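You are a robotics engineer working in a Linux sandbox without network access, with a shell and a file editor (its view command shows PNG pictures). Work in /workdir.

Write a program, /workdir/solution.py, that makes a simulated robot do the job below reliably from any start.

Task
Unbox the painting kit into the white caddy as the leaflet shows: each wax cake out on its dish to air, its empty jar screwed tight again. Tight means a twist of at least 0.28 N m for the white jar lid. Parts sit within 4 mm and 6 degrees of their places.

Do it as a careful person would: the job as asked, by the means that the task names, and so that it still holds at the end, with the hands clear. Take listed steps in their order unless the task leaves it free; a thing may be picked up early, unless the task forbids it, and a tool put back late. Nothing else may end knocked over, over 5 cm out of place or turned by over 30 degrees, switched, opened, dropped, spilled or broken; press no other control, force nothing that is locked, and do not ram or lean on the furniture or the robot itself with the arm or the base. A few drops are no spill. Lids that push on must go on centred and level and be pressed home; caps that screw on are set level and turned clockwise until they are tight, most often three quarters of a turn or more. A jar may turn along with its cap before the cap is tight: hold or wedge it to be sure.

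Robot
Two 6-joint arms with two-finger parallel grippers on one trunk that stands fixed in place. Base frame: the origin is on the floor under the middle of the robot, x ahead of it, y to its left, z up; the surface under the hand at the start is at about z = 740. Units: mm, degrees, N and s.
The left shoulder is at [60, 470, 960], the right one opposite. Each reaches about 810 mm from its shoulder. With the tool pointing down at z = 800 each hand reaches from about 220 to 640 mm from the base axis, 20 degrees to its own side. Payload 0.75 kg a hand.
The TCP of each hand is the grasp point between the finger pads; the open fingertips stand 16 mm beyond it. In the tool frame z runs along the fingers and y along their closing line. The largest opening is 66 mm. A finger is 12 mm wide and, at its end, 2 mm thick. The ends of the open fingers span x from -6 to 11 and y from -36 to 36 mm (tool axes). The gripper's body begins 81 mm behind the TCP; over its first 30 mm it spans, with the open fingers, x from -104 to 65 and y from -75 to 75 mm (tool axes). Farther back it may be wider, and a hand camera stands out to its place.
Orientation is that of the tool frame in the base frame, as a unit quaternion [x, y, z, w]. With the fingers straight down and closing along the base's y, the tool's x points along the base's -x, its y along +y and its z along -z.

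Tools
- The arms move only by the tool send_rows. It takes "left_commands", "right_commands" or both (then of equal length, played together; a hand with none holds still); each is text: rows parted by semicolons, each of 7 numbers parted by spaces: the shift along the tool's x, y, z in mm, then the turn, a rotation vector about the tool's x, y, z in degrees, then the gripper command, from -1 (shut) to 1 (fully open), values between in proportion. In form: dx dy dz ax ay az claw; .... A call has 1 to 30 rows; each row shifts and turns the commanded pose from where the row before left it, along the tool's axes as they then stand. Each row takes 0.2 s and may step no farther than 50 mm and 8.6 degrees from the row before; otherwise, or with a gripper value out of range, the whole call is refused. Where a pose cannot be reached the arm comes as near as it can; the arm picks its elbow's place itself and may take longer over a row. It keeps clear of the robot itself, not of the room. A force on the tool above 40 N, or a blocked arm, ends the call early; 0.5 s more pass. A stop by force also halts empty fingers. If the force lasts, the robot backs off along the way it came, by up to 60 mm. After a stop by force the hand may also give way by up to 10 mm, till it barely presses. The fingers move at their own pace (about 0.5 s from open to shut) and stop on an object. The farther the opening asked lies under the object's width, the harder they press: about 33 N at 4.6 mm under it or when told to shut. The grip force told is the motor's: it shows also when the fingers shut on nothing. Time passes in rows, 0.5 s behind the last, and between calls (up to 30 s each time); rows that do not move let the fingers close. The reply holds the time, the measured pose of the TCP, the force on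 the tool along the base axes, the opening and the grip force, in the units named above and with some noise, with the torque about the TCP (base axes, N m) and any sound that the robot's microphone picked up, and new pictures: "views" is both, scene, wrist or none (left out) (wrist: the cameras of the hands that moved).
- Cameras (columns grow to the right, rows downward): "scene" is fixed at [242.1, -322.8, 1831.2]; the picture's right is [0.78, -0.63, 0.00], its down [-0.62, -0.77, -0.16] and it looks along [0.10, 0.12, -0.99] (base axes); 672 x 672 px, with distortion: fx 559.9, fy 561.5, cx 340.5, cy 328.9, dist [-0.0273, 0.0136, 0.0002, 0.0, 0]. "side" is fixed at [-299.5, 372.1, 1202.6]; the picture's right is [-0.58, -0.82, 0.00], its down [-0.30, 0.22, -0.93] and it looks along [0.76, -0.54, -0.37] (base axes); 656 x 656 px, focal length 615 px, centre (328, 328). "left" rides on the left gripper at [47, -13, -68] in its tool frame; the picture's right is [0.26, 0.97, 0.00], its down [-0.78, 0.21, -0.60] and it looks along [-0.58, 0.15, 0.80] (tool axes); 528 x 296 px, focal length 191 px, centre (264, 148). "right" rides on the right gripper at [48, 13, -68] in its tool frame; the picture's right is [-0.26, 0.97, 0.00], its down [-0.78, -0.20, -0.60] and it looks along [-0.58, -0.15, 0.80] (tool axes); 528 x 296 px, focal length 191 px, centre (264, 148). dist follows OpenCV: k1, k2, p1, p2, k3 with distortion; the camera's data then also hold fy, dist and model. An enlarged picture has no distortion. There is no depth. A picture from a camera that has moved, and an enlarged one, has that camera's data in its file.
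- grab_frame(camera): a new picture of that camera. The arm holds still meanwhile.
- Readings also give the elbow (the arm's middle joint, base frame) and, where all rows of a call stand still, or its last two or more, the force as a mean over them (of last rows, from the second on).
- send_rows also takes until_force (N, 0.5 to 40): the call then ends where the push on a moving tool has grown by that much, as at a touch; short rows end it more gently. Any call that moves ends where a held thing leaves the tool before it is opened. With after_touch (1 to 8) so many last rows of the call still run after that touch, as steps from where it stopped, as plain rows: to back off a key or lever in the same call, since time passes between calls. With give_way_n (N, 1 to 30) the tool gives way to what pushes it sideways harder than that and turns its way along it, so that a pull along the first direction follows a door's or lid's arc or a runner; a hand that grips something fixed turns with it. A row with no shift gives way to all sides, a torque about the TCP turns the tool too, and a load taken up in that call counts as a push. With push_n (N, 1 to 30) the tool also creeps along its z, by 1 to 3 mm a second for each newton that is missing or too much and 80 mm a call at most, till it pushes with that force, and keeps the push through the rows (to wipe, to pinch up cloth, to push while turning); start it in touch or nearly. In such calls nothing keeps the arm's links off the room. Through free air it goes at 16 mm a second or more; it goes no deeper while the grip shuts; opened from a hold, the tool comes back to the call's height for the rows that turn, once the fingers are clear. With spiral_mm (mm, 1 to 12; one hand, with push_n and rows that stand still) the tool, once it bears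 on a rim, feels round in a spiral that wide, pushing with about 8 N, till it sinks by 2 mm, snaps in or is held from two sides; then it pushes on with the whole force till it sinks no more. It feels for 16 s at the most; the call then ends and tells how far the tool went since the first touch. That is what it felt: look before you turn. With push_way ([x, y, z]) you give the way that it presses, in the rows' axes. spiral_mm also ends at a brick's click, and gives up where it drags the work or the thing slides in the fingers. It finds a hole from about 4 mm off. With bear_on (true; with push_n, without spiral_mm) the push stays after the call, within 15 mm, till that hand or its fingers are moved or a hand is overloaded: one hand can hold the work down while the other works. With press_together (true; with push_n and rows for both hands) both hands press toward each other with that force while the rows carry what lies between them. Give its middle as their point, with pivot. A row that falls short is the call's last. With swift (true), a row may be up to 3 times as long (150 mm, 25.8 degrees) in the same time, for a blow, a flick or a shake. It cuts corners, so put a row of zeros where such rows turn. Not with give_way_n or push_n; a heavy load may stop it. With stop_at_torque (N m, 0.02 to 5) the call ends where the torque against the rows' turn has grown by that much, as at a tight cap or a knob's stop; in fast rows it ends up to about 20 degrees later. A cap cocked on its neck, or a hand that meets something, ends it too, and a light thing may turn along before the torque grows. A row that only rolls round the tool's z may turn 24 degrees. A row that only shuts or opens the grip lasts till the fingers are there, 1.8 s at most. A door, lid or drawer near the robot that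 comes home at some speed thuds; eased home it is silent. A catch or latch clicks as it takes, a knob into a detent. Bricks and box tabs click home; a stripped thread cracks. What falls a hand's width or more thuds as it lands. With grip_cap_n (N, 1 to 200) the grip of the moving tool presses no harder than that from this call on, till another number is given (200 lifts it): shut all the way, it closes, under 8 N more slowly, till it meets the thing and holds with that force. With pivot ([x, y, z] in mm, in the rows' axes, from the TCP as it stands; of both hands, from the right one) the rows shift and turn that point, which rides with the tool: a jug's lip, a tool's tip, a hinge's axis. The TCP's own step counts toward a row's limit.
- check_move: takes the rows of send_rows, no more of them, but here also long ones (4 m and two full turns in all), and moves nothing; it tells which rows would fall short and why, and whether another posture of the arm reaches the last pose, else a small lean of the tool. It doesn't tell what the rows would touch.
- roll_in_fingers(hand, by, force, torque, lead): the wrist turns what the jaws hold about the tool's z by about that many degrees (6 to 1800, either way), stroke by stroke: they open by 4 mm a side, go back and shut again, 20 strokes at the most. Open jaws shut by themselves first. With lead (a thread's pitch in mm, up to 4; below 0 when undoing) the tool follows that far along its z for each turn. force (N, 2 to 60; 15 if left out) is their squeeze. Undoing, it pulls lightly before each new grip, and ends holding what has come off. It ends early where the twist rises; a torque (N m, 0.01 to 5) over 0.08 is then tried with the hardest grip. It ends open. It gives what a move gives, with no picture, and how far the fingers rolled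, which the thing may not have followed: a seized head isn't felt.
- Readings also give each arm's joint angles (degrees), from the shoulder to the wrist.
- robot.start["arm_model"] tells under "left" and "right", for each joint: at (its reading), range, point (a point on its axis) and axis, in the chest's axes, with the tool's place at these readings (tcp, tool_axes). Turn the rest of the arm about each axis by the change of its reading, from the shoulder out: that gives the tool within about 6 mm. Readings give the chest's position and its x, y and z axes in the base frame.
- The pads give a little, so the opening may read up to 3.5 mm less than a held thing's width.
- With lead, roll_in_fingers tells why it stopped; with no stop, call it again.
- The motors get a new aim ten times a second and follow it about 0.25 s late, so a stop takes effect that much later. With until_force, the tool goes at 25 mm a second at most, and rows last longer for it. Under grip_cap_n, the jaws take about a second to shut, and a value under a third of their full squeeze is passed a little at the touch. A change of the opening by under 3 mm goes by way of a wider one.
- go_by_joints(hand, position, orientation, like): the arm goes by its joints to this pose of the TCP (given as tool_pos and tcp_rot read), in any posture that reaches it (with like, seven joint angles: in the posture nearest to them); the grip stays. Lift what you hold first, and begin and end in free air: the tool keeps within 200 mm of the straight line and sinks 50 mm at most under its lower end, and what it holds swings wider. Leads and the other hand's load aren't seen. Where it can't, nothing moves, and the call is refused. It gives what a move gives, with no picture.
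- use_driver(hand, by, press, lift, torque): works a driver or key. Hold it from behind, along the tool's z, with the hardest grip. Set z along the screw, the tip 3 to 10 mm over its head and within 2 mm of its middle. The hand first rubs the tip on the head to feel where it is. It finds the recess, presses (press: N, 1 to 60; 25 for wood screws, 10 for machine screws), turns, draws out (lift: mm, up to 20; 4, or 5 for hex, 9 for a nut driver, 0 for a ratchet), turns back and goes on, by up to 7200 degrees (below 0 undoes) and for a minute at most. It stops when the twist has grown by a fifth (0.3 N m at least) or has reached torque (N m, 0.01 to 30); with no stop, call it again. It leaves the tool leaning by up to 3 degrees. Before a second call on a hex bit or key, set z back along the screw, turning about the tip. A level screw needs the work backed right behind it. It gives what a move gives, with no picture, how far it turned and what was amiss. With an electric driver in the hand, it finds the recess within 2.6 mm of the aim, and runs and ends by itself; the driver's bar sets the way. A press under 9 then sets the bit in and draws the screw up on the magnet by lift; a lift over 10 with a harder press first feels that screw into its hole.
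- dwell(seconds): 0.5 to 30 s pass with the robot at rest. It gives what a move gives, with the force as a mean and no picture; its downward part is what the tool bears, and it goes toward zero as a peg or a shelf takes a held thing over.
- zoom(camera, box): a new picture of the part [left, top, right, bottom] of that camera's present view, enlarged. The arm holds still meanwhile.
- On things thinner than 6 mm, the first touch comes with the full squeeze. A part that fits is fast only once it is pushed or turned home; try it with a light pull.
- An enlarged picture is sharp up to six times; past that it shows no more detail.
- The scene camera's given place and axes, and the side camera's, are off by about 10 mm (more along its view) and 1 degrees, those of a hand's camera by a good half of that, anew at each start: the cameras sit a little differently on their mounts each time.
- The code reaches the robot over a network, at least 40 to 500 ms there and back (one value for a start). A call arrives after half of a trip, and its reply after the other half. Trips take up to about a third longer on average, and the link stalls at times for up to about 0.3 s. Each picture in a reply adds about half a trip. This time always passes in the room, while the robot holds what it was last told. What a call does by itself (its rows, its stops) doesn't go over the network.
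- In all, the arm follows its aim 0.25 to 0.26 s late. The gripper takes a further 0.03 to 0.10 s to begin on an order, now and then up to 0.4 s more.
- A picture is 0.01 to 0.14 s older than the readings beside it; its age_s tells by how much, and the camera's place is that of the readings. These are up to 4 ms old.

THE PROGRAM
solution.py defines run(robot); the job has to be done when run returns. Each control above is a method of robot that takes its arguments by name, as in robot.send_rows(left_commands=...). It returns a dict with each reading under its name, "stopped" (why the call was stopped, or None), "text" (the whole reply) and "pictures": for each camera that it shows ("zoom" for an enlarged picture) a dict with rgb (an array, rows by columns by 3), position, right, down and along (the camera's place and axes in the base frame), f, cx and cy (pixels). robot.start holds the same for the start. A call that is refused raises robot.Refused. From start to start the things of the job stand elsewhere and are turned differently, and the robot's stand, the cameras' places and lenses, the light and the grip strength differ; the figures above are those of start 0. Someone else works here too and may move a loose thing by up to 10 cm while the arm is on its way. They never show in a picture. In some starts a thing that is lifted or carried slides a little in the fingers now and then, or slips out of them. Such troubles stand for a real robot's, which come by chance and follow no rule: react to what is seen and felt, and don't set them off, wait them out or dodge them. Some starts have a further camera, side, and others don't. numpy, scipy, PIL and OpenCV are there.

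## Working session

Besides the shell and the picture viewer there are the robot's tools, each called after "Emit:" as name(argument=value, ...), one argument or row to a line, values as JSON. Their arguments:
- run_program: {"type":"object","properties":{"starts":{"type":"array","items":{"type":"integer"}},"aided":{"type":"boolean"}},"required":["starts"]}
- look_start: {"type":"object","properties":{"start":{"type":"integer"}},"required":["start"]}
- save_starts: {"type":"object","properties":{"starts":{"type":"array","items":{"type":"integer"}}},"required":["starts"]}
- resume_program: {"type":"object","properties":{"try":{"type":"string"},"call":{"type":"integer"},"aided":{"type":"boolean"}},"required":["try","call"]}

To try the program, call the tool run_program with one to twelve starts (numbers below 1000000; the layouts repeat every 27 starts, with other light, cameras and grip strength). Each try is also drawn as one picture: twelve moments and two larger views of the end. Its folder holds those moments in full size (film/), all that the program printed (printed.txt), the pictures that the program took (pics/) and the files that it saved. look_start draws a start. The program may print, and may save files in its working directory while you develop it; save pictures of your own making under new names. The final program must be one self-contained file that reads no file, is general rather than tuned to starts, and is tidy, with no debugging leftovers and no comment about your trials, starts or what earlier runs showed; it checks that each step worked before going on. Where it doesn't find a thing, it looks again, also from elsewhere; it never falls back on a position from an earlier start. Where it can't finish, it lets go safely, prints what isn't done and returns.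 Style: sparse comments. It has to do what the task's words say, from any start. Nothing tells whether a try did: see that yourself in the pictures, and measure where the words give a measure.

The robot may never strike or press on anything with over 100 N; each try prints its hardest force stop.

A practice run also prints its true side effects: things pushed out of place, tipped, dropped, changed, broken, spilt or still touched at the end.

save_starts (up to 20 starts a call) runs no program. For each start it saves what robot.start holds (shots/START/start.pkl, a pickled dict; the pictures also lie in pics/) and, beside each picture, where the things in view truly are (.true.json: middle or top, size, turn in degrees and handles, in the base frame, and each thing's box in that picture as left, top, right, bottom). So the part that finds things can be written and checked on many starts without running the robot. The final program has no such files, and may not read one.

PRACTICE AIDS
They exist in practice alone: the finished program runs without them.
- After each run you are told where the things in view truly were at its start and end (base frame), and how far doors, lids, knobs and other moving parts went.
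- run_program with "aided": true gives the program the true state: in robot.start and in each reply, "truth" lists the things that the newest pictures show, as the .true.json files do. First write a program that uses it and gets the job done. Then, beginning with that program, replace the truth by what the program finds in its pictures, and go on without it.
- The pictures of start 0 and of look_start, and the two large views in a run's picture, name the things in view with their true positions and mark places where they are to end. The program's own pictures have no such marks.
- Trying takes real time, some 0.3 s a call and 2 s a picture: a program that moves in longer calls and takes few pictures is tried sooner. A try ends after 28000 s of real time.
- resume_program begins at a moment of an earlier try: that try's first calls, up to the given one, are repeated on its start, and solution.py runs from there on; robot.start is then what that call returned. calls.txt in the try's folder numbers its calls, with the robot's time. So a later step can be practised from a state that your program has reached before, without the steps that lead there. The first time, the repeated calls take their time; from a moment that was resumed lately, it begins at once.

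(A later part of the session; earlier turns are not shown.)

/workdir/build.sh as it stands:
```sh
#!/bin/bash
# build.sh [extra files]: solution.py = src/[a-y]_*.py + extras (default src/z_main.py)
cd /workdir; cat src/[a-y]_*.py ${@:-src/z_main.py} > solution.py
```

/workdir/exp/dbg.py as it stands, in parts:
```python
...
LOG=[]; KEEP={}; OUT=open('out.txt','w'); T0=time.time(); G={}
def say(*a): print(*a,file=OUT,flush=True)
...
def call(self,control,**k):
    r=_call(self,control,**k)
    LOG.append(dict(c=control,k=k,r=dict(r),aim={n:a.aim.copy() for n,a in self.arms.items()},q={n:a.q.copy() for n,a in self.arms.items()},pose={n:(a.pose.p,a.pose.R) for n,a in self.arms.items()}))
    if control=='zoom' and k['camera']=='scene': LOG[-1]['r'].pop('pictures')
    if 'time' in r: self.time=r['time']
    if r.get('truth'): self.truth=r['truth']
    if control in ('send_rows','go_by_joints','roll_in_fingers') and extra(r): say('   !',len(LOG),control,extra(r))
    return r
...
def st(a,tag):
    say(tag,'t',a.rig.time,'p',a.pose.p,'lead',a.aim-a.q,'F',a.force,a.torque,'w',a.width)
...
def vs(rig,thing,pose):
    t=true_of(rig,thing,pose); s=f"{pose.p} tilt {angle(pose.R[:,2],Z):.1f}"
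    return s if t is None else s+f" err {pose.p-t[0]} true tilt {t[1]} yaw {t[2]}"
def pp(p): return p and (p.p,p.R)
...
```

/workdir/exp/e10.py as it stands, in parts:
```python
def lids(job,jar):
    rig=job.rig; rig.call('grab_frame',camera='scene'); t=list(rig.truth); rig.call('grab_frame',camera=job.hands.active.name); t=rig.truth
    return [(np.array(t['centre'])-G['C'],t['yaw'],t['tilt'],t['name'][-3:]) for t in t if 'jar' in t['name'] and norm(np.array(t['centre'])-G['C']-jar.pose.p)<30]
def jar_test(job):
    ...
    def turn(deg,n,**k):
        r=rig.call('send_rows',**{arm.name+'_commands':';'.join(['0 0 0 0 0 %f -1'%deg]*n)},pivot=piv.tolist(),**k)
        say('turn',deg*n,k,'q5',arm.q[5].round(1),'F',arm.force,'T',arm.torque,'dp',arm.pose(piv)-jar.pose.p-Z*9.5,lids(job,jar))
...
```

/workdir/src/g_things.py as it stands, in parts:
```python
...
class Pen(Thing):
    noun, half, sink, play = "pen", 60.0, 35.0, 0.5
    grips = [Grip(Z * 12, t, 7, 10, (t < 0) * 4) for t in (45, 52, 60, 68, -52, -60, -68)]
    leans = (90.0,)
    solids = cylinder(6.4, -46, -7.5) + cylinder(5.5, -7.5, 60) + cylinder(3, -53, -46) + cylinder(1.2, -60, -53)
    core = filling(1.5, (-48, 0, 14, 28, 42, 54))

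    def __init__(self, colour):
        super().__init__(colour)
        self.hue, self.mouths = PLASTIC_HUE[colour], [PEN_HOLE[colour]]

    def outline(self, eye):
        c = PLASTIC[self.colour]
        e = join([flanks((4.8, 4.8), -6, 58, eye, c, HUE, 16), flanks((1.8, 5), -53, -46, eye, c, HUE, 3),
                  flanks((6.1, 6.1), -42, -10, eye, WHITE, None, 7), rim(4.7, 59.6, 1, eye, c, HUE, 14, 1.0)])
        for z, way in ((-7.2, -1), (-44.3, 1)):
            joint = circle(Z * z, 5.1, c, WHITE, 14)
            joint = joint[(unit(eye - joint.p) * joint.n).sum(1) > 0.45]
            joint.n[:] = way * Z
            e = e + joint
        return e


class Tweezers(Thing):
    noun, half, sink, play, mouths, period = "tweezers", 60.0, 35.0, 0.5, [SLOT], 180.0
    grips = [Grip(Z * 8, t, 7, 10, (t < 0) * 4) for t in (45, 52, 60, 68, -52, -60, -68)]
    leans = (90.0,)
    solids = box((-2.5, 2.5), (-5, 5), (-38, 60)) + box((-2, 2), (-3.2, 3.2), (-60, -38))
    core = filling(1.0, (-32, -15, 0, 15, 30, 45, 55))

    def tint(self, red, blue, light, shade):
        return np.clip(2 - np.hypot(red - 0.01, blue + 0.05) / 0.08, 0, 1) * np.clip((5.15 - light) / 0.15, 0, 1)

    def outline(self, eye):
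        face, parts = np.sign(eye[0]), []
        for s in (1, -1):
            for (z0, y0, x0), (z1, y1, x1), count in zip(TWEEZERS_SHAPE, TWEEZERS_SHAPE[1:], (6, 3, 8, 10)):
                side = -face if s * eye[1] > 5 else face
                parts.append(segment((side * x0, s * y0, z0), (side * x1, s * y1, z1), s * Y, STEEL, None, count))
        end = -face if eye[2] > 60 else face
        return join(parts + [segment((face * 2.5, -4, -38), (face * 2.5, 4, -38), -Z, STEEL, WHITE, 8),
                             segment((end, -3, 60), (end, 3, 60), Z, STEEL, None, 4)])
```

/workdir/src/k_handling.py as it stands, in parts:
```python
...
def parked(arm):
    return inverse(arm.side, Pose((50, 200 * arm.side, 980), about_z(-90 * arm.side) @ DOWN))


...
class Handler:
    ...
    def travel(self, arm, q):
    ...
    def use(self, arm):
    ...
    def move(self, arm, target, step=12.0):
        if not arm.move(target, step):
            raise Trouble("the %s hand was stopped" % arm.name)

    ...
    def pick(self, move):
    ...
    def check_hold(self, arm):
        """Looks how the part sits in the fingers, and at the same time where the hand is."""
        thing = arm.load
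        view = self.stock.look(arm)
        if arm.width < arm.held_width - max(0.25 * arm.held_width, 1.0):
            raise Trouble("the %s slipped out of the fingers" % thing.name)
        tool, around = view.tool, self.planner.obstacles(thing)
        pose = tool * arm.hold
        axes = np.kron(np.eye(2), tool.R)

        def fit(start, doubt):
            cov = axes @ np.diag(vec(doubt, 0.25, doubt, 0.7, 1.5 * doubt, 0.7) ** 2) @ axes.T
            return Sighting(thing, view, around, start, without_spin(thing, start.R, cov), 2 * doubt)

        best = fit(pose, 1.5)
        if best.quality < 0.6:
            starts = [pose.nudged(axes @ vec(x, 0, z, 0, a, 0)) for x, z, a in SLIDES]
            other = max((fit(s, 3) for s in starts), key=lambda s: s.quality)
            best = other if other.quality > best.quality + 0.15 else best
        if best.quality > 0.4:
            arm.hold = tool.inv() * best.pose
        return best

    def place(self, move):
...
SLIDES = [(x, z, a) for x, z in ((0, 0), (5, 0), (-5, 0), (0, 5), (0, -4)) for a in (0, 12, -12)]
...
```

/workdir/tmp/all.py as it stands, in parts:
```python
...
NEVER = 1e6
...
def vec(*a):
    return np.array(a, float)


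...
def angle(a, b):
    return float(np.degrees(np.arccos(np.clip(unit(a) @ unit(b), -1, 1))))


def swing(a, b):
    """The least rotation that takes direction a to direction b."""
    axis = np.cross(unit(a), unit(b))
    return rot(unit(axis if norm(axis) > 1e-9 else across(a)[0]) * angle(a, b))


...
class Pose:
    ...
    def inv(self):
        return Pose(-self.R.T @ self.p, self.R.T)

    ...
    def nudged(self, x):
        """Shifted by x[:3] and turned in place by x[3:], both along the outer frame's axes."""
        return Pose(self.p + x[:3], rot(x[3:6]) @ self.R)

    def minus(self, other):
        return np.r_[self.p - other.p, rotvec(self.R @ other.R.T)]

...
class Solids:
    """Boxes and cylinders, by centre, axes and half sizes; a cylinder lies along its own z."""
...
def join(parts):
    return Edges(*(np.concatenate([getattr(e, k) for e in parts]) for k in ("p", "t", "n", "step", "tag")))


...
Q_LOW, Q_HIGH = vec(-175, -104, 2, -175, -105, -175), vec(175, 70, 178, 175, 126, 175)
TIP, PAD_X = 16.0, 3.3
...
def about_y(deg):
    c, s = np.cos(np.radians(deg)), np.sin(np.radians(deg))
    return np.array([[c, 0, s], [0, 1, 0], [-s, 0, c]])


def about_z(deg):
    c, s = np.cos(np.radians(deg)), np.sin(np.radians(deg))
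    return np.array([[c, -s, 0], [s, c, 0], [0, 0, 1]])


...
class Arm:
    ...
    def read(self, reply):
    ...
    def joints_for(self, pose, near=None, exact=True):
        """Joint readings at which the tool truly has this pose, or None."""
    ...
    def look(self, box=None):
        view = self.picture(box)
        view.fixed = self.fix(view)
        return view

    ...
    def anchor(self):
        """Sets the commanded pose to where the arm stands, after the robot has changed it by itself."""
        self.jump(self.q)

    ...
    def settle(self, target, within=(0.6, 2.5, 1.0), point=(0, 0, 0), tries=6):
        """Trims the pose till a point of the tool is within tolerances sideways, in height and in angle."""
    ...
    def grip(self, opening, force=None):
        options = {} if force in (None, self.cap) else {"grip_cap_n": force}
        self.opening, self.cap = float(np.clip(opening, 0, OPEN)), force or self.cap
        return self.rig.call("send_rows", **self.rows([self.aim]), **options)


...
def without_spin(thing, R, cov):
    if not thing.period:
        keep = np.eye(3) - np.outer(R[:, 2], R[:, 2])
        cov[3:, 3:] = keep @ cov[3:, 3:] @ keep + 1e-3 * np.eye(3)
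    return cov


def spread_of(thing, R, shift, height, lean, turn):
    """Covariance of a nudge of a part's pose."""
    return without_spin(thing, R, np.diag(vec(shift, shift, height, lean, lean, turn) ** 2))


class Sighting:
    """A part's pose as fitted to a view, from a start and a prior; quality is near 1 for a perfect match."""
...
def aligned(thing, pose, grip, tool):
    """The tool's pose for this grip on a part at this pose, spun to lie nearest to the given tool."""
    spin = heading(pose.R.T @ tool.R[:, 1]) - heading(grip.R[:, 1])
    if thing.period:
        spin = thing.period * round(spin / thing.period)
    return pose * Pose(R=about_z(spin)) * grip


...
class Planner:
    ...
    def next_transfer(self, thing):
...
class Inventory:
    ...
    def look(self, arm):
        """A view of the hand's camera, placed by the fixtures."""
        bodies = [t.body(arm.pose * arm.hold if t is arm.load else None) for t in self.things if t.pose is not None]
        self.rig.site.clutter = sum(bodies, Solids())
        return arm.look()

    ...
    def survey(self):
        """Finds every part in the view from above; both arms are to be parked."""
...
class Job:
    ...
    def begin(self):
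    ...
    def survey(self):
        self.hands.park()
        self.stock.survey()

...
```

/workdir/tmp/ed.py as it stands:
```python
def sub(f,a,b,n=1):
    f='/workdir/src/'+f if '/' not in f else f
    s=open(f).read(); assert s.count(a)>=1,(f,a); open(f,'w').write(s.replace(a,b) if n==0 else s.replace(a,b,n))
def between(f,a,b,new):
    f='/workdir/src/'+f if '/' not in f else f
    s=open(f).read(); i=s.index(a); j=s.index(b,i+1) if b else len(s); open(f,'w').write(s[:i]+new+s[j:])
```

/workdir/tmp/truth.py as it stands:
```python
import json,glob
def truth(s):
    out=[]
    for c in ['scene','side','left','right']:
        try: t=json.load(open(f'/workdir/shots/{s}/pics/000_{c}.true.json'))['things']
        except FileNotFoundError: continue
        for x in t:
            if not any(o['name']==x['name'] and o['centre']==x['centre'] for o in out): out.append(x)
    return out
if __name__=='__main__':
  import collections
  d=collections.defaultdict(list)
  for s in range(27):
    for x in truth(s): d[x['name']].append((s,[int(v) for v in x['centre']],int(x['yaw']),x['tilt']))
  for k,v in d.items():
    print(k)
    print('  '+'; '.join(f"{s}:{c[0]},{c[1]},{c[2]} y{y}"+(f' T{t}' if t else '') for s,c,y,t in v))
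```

View /workdir/start0/pics/000_scene.png

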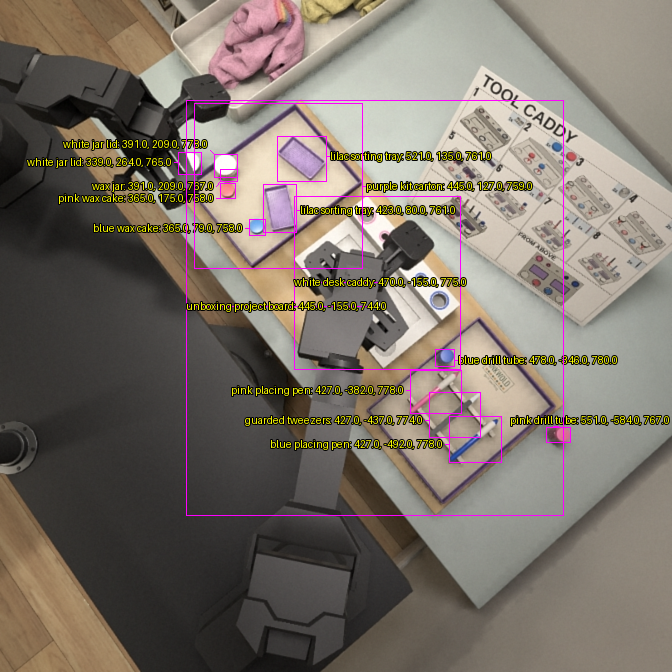

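```bash
cd /workdir; python3 tmp/rv.py 017_start33 159 166 168 137
```

```text
(no output)
```

View /workdir/tmp/m.png

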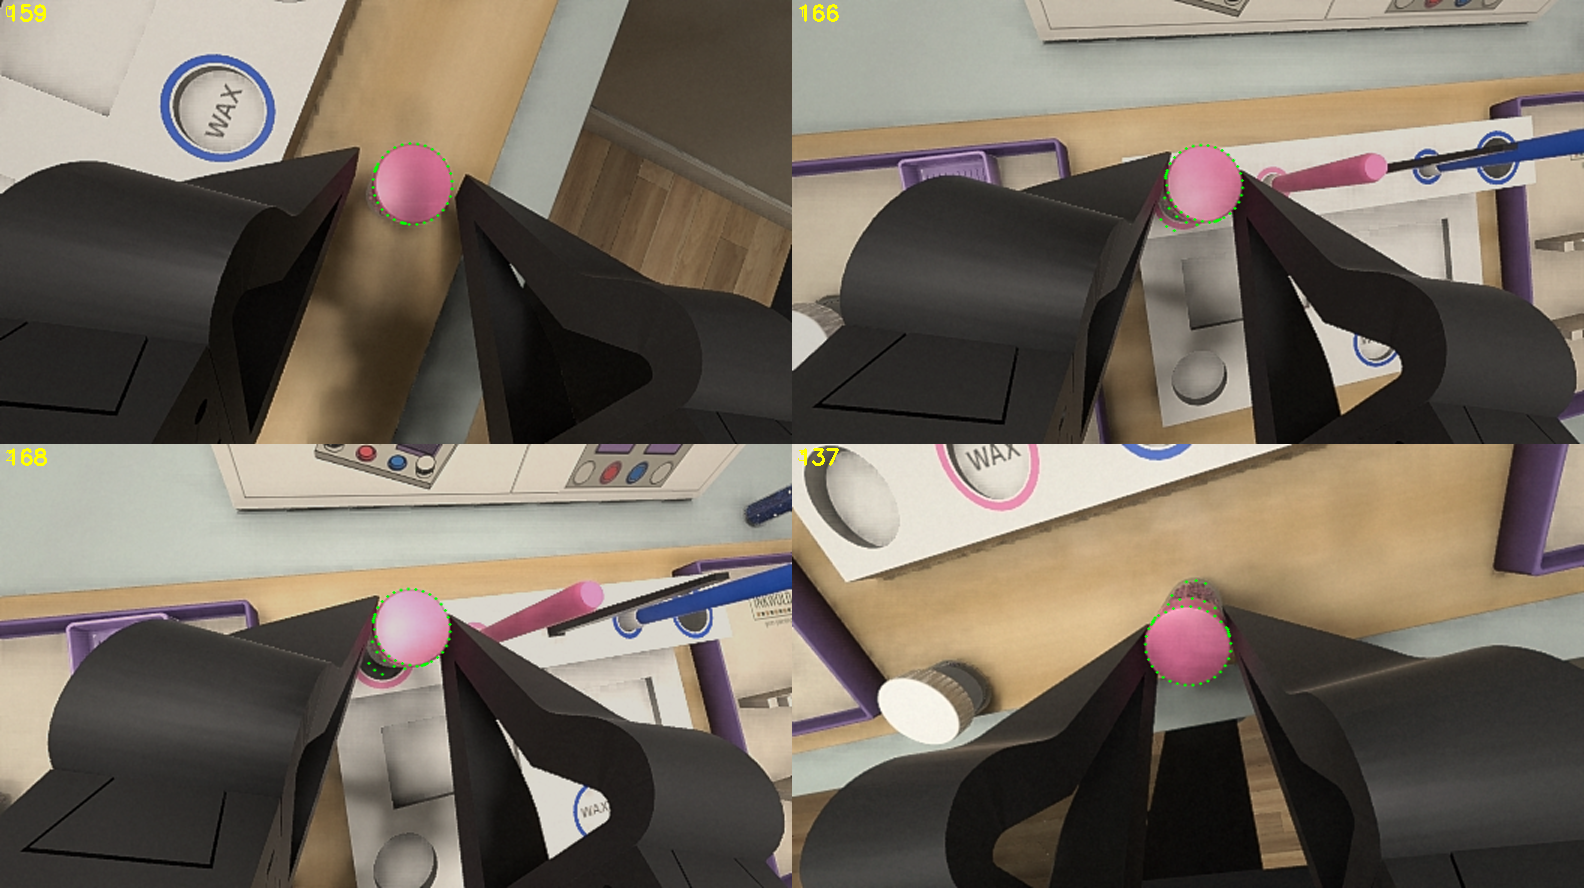

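```bash
cd /workdir
python3 - <<'E'
import sys; sys.path.insert(0,'/workdir/tmp')
from truth import truth
import numpy as np
for s in (0,2,5,6,7,11,13):
    T=truth(s)
    print(s,[(t['name'][-7:],t['centre'],t['yaw'],t['tilt']) for t in T if 'jar' in t['name'] or ('cake' in t['name'] and s==2)])
print([t for t in truth(2) if 'jar' in t['name'] or 'cake' in t['name']][:6])
E
cat runs/017_start28/printed.txt | head -20; grep -n "^turn\|^pivot\|^\[" runs/017_start28/out.txt | cut -c1-330
```

```text
0 [('wax jar', [391.0, 209.0, 767.0], -45.0, 0), ('wax jar', [339.0, 264.0, 754.0], -142.0, 0), ('jar lid', [391.0, 209.0, 778.0], -45.0, 0), ('jar lid', [339.0, 264.0, 765.0], -142.0, 0)]
2 [('wax jar', [321.0, 178.0, 767.0], 61.0, 0), ('ax cake', [315.0, 275.0, 758.0], -90.0, 0), ('wax jar', [291.0, 36.0, 763.0], -109.0, 0), ('ax cake', [320.0, 178.0, 762.0], -18.0, 0), ('jar lid', [321.0, 178.0, 778.0], 61.0, 0), ('jar lid', [291.0, 36.0, 774.0], -109.0, 0)]
5 [('wax jar', [358.0, 312.0, 767.0], 38.0, 0), ('wax jar', [315.0, 18.0, 763.0], 150.0, 0), ('jar lid', [358.0, 312.0, 778.0], 38.0, 0), ('jar lid', [315.0, 18.0, 774.0], 150.0, 0)]
6 [('wax jar', [359.0, 73.0, 763.0], -63.0, 0), ('wax jar', [533.0, 268.0, 767.0], 37.0, 0), ('jar lid', [359.0, 73.0, 774.0], -63.0, 0), ('jar lid', [533.0, 268.0, 778.0], 37.0, 0)]
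7 [('wax jar', [347.0, 364.0, 754.0], 162.0, 0), ('wax jar', [332.0, 237.0, 767.0], 141.0, 0), ('jar lid', [347.0, 364.0, 765.0], 162.0, 0), ('jar lid', [332.0, 237.0, 778.0], 141.0, 0)]
11 [('wax jar', [309.0, 312.0, 767.0], -15.0, 0), ('wax jar', [487.0, 309.0, 767.0], 131.0, 0), ('jar lid', [309.0, 312.0, 778.0], -15.0, 0), ('jar lid', [487.0, 309.0, 778.0], 131.0, 0)]
13 [('wax jar', [305.0, 35.0, 763.0], 51.0, 0), ('wax jar', [511.0, 108.0, 767.0], 110.0, 0), ('jar lid', [305.0, 35.0, 774.0], 51.0, 0), ('jar lid', [511.0, 108.0, 778.0], 110.0, 0)]
[{'name': 'wax jar', 'centre': [321.0, 178.0, 767.0], 'size': [38.0, 38.0, 28.0], 'yaw': 61.0, 'tilt': 0, 'foot_top_z': [753.0, 781.0]}, {'name': 'pink wax cake', 'centre': [315.0, 275.0, 758.0], 'size': [29.0, 29.0, 10.0], 'yaw': -90.0, 'tilt': 0, 'foot_top_z': [753.0, 763.0], 'box': [245, 489, 263, 507]}, {'name': 'wax jar', 'centre': [291.0, 36.0, 763.0], 'size': [38.0, 38.0, 28.0], 'yaw': -109.0, 'tilt': 0, 'foot_top_z': [749.0, 777.0]}, {'name': 'blue wax cake', 'centre': [320.0, 178.0, 762.0], 'size': [29.0, 29.0, 10.0], 'yaw': -18.0, 'tilt': 0, 'foot_top_z': [757.0, 767.0]}, {'name': 'white jar lid', 'centre': [321.0, 178.0, 778.0], 'size': [43.0, 43.0, 12.0], 'yaw': 61.0, 'tilt': 0, 'foot_top_z': [772.0, 784.0], 'box': [277, 437, 304, 464]}, {'name': 'white jar lid', 'centre': [291.0, 36.0, 774.0], 'size': [43.0, 43.0, 12.0], 'yaw': -109.0, 'tilt': 0, 'foot_top_z': [768.0, 780.0], 'box': [348, 389, 373, 415]}]
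35:[{'name': 'wax jar', 'centre': [288.0, 363.0, 758.0], 'size': [38.0, 38.0, 28.0], 'yaw': 166.0, 'tilt': 16, 'foot_top_z': [738.0, 778.0]}, {'name': 'wax jar', 'centre': [359.0, 49.0, 771.0], 'size': [38.0, 38.0, 28.0], 'yaw': 40.0, 'tilt': 0, 'foot_top_z': [757.0, 785.0]}, {'name': 'white jar lid', 'centre': [288.0, 366.0, 76
40:[(array([-61., 104., 772.]), 40.0, 0, 'jar'), (array([-61., 104., 783.]), 40.0, 0, 'lid')]
41:pivot [3.15 0.43 6.24] q [ 55.69  44.65  74.04  -3.68  61.42 139.91]
42:turn 32 {} q5 108.1 F [ 3.  -4.6  0.5] T [0.12 0.03 0.02] dp [0.07 0.05 1.78] [(array([-61., 104., 773.]), 8.0, 0, 'jar'), (array([-61., 104., 784.]), 8.0, 0, 'lid')]
43:turn 32 {'stop_at_torque': 0.4} q5 76.4 F [-1.1  2.4 -1.6] T [-0.09 -0.08 -0.03] dp [-0.67  0.97  3.17] [(array([-62., 105., 775.]), -24.0, 0, 'jar'), (array([-62., 105., 786.]), -24.0, 0, 'lid')]
44:turn 0 {'push_n': 10} q5 76.3 F [-4.3  5.7  5.1] T [ 0.29  0.21 -0.03] dp [ 1.06 -0.5  -0.54] [(array([-60., 104., 771.]), -24.0, 0, 'jar'), (array([-60., 104., 782.]), -24.0, 1, 'lid')]
45:turn 40 {'push_n': 10, 'stop_at_torque': 0.45} q5 37.3 F [-6.5  9.1 12.3] T [0.2  0.16 0.16] dp [ 2.44 -0.58 -0.64] [(array([-59., 104., 771.]), -63.0, 0, 'jar'), (array([-59., 104., 782.]), -63.0, 0, 'lid')]
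46:turn 0 {'push_n': 20} q5 36.4 F [-10.6  14.6  22. ] T [0.33 0.22 0.06] dp [ 2.88 -1.32 -0.87] [(array([-59., 103., 771.]), -64.0, 1, 'jar'), (array([-59., 103., 782.]), -64.0, 1, 'lid')]
47:turn 40 {'push_n': 20, 'stop_at_torque': 0.45} q5 -2.5 F [-9.2 12.3 18.9] T [0.06 0.06 0.19] dp [ 4.03 -2.8  -1.13] [(array([-58., 102., 771.]), -103.0, 1, 'jar'), (array([-58., 101., 782.]), -103.0, 1, 'lid')]
48:turn 0 {'push_n': 30} q5 -3.5 F [-10.6  15.5  29. ] T [0.28 0.27 0.06] dp [ 5.41 -5.24 -1.88] [(array([-57., 100., 771.]), -104.0, 1, 'jar'), (array([-57., 100., 782.]), -104.0, 1, 'lid')]
50:turn 40 {'push_n': 30, 'stop_at_torque': 0.45} q5 -22.4 F [-1.5  1.6  3.1] T [-0.07 -0.04  0.  ] dp [ 7.18 -8.01 -6.53] [(array([-55.,  99., 771.]), -118.0, 2, 'jar'), (array([-55.,  99., 782.]), -118.0, 2, 'lid')]
51:turn -32 {'push_n': 30} q5 6.5 F [-8.6 12.9 27.8] T [ 0.42 -0.04 -0.32] dp [ 13.56 -15.99  -6.91] [(array([-50.,  90., 771.]), -89.0, 0, 'jar'), (array([-50.,  90., 782.]), -89.0, 0, 'lid')]
52:turn -32 {'push_n': 30} q5 37.7 F [-4.   9.4 29.1] T [ 0.68  0.11 -0.48] dp [ 20.14 -16.43  -5.68] [(array([-49.,  90., 773.]), -69.0, 9, 'jar'), (array([-47.,  90., 784.]), -69.0, 9, 'lid')]
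54:turn 80 {'push_n': 30, 'stop_at_torque': 0.45} q5 4.6 F [-1.1  0.5  4.2] T [ 0.04 -0.04 -0.02] dp [ 17.94 -19.3   -6.49] [(array([-49.,  91., 773.]), -101.0, 6, 'jar'), (array([-48.,  90., 784.]), -101.0, 6, 'lid')]
59:[(array([-50.,  92., 771.]), -102.0, 0, 'jar'), (array([-50.,  92., 782.]), -102.0, 0, 'lid')]
```

```bash
cd /workdir; cat > tmp/x.py <<'E'
exec(open('/workdir/tmp/ed.py').read())
sub('g_things.py','"pen", 60.0, 35.0','"pen", 60.0, 44.0')
sub('g_things.py','"tweezers", 60.0, 35.0','"tweezers", 60.0, 44.0')
between('k_handling.py','        def fit(start, doubt):','        if best.quality > 0.4:\n            arm.hold','''        def fit(start, shift, lean):
            cov = axes @ np.diag(vec(shift, 0.2, shift, 0.4, lean, 0.4) ** 2) @ axes.T
            return Sighting(thing, view, around, start, without_spin(thing, start.R, cov), 2.0 + shift)

        best = fit(pose, 0.5, 0.35)
        if best.quality < 0.75:
            starts = [pose.nudged(axes @ vec(x, 0, z, 0, a, 0)) for x, z, a in SLIDES]
            other = max((fit(s, 3, 4) for s in starts), key=lambda s: s.quality)
            best = other if other.quality > best.quality + 0.15 else best
''')
E
python3 tmp/x.py
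cat > exp/e11.py <<'E'
def meet_plan(job,holder,turner):
    rig=job.rig; P=job.stock.planner; jar=holder.load; best=(NEVER,)
    for head in (-30,0,30):
      for rise in (0,20):
        axis=about_z(90*holder.side+head)@about_y(-rise)@X
        pose=Pose(rig.from_base((290,0,975)),swing(Z,rig.from_base.R@axis)); tot=0; res=[]
        for arm,rel in ((holder,holder.hold.inv()),(turner,Pose((0,0,-TIP-2)))):
            opts=[]
            for spin in range(0,360,10):
                t=pose*Pose(R=about_z(spin))*rel; q=arm.joints_for(t,exact=False)
                if q is None or (q<Q_LOW+10).any() or (q>Q_HIGH-10).any() or abs(q[4])<22: continue
                opts.append(((q[3]/60)**2+(q[4]/70)**2+(angle(t.R[:,0],Z)/60)**2+(q[5]/170)**2,t,q))
            if not opts: tot=NEVER; break
            o=min(opts,key=lambda o:o[0]); tot+=o[0]; res.append(o[1:])
        if tot<best[0]: best=(tot,res,head,rise)
    return best
def rel(job):
    rig=job.rig; rig.call('grab_frame',camera='scene'); T=rig.truth
    return [(t['name'][-3:],np.array(t['centre'])-G['C'],t['yaw'],t['tilt']) for t in T if 'jar' in t['name'] and t['centre'][2]>850]
@guarded
def run(robot):
    job=Job(robot); job.begin(); rig=job.rig; P=job.stock.planner; H=job.hands
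    jar=min(job.stock.things[2:4],key=lambda j:P.next_transfer(j).total); m=P.next_transfer(jar)
    holder=m.arm; turner=[a for a in rig.arms.values() if a is not holder][0]
    H.use(turner); H.pick(m)
    cost,((ht,hq),(tt,tq)),head,rise=meet_plan(job,holder,turner); say(cost,head,rise,hq,tq)
    holder.grip(0,200)
    H.travel(holder,holder.joints_for(ht,hq)); st(holder,'H'); H.check_hold(holder)
    jar.pose=holder.pose*holder.hold
    def at(back): return aligned(jar,jar.pose,Pose((0,0,-TIP-2-back)),tt)
    turner.opening=60
    H.travel(turner,turner.joints_for(at(110),tq)); st(turner,'T'); say(rel(job))
    for back in (45,20):
        H.move(turner,at(back)); turner.settle(at(back),(1,2,1.5),tries=3)
        v=turner.look()
        s=Sighting(jar,v,Solids(),jar.pose,spread_of(jar,jar.pose.R,4,4,2,2),6)
        LOG[-1].setdefault('sights',[]).append((job.stock.things.index(jar),pp(s.pose)))
        say('see',s.quality,s.shown,s.tint,s.pose.minus(jar.pose),vs(rig,jar,s.pose)); 
        if s.quality>0.4: jar.pose=s.pose
    H.move(turner,at(0),5); turner.settle(at(0),(1,1,1.5),tries=3); turner.look(); holder.look()
    turner.grip(0,200); st(turner,'T'); st(holder,'H'); say(rel(job))
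    def turn(deg,n,**k):
        r=rig.call('send_rows',**{turner.name+'_commands':';'.join(['0 0 0 0 0 %f -1'%deg]*n+['0 0 0 0 0 0 -1']*2)},**k)
        say('turn',deg*n,k,'q5',turner.q[5].round(2),holder.q[5].round(2),'Tz',(turner.torque@turner.told.R[:,2]).round(3),(holder.torque@turner.told.R[:,2]).round(3),'F',turner.force,holder.force,turner.width,holder.width)
    turn(0,1)
    for k in range(14):
        turn(1,2)
        if abs(turner.torque@turner.told.R[:,2])>0.6: break
    say(rel(job)); turner.look(); holder.look()
    for k in range(30):
        turn(-1,2)
        if abs(turner.torque@turner.told.R[:,2])>1.0: break
    say(rel(job)); turner.look(); holder.look()
    turn(-5,8); turn(-5,8); turner.look(); holder.look(); say(rel(job))
    turn(5,12,stop_at_torque=0.35); turn(0,1); turn(3,28,stop_at_torque=0.35); turn(0,1)
    for k in range(6):
        turn(1,2)
        if abs(turner.torque@turner.told.R[:,2])>0.55: break
    turner.anchor(); turner.grip(60); H.move(turner,turner.pose*Pose((0,0,-110))); H.travel(turner,parked(turner))
    holder.anchor(); H.place(m); job.survey()
E
./build.sh exp/dbg.py exp/e11.py
```

```text
(no output)
```

Emit:
run_program(
  starts=[33,38],
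  aided=true,
)

```text
start 33: the program ran to its end; ended at 245 s after 164 calls; force stops 0; side effects: none; picture: runs/018_start33/film.png
truly, at the start (base frame, mm): wax jar middle [359.0, 73.0, 763.0], turned -63.0 degrees; pink wax cake middle [415.0, 275.0, 758.0], turned -90.0 degrees; lilac sorting tray middle [492.0, 177.0, 761.0], turned -97.0 degrees; pink placing pen middle [477.0, -283.0, 778.0], turned 90.0 degrees; pink drill tube middle [388.0, -307.0, 780.0], turned 90.0 degrees; wax jar middle [533.0, 268.0, 767.0], turned 37.0 degrees; blue wax cake middle [415.0, 179.0, 758.0], turned -90.0 degrees; lilac sorting tray middle [585.0, 185.0, 761.0], turned -178.0 degrees; blue placing pen middle [477.0, -393.0, 778.0], turned 90.0 degrees; blue drill tube middle [686.0, -368.0, 767.0], turned 170.0 degrees; guarded tweezers middle [477.0, -337.0, 774.0], turned 90.0 degrees; white jar lid middle [359.0, 73.0, 774.0], turned -63.0 degrees; white jar lid middle [533.0, 268.0, 778.0], turned 37.0 degrees; purple kit carton middle [495.0, 227.0, 759.0], turned -90.0 degrees; unboxing project board middle [495.0, -55.0, 744.0], turned -90.0 degrees; white desk caddy middle [520.0, -55.0, 775.0], turned -90.0 degrees
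truly, at the end (base frame, mm): wax jar middle [359.0, 73.0, 763.0], turned -63.0 degrees; pink wax cake middle [415.0, 275.0, 758.0], turned -90.0 degrees; lilac sorting tray middle [492.0, 177.0, 761.0], turned -97.0 degrees; pink placing pen middle [477.0, -283.0, 778.0], turned 90.0 degrees; pink drill tube middle [388.0, -307.0, 780.0], turned 90.0 degrees; wax jar middle [459.0, 50.0, 771.0], turned -115.0 degrees; blue wax cake middle [415.0, 179.0, 758.0], turned -90.0 degrees; lilac sorting tray middle [585.0, 185.0, 761.0], turned -179.0 degrees; blue placing pen middle [477.0, -393.0, 778.0], turned 90.0 degrees; blue drill tube middle [686.0, -368.0, 767.0], turned 170.0 degrees; guarded tweezers middle [477.0, -337.0, 774.0], turned 90.0 degrees; white jar lid middle [359.0, 73.0, 774.0], turned -63.0 degrees; white jar lid middle [459.0, 50.0, 782.0], turned -115.0 degrees

start 38: the program ran to its end; ended at 238 s after 153 calls; force stops 0; side effects: none; picture: runs/018_start38/film.png
truly, at the start (base frame, mm): wax jar middle [309.0, 313.0, 767.0], turned -15.0 degrees; pink wax cake middle [315.0, 275.0, 758.0], turned -90.0 degrees; lilac sorting tray middle [409.0, 253.0, 761.0], turned -84.0 degrees; pink placing pen middle [377.0, -282.0, 778.0], turned 90.0 degrees; pink drill tube middle [363.0, -488.0, 767.0], turned 170.0 degrees; wax jar middle [487.0, 309.0, 767.0], turned 131.0 degrees; blue wax cake middle [315.0, 179.0, 758.0], turned -90.0 degrees; lilac sorting tray middle [489.0, 219.0, 761.0], turned -95.0 degrees; blue placing pen middle [377.0, -392.0, 778.0], turned 90.0 degrees; blue drill tube middle [573.0, -237.0, 767.0], turned 9.0 degrees; guarded tweezers middle [377.0, -337.0, 774.0], turned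 90.0 degrees; white jar lid middle [309.0, 313.0, 778.0], turned -15.0 degrees; white jar lid middle [487.0, 309.0, 778.0], turned 131.0 degrees; white desk caddy middle [420.0, -55.0, 775.0], turned -90.0 degrees; unboxing project board middle [395.0, -55.0, 744.0], turned -90.0 degrees; purple kit carton middle [395.0, 227.0, 759.0], turned -90.0 degrees
truly, at the end (base frame, mm): wax jar middle [309.0, 313.0, 767.0], turned -15.0 degrees; pink wax cake middle [315.0, 275.0, 758.0], turned -90.0 degrees; lilac sorting tray middle [409.0, 253.0, 761.0], turned -84.0 degrees; pink placing pen middle [377.0, -282.0, 778.0], turned 90.0 degrees; pink drill tube middle [363.0, -488.0, 767.0], turned 170.0 degrees; wax jar middle [358.0, 50.0, 771.0], turned 35.0 degrees; blue wax cake middle [315.0, 179.0, 758.0], turned -90.0 degrees; lilac sorting tray middle [489.0, 219.0, 761.0], turned -95.0 degrees; blue placing pen middle [377.0, -392.0, 778.0], turned 90.0 degrees; blue drill tube middle [573.0, -237.0, 767.0], turned 9.0 degrees; guarded tweezers middle [377.0, -337.0, 774.0], turned 90.0 degrees; white jar lid middle [309.0, 313.0, 778.0], turned -15.0 degrees; white jar lid middle [358.0, 50.0, 782.0], turned 35.0 degrees; purple kit carton middle [395.0, 227.0, 759.0], turned -90.0 degrees; upturned carton top middle [395.0, -337.0, 763.0], turned -90.0 degrees; unboxing project board middle [395.0, -55.0, 744.0], turned -90.0 degrees
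```

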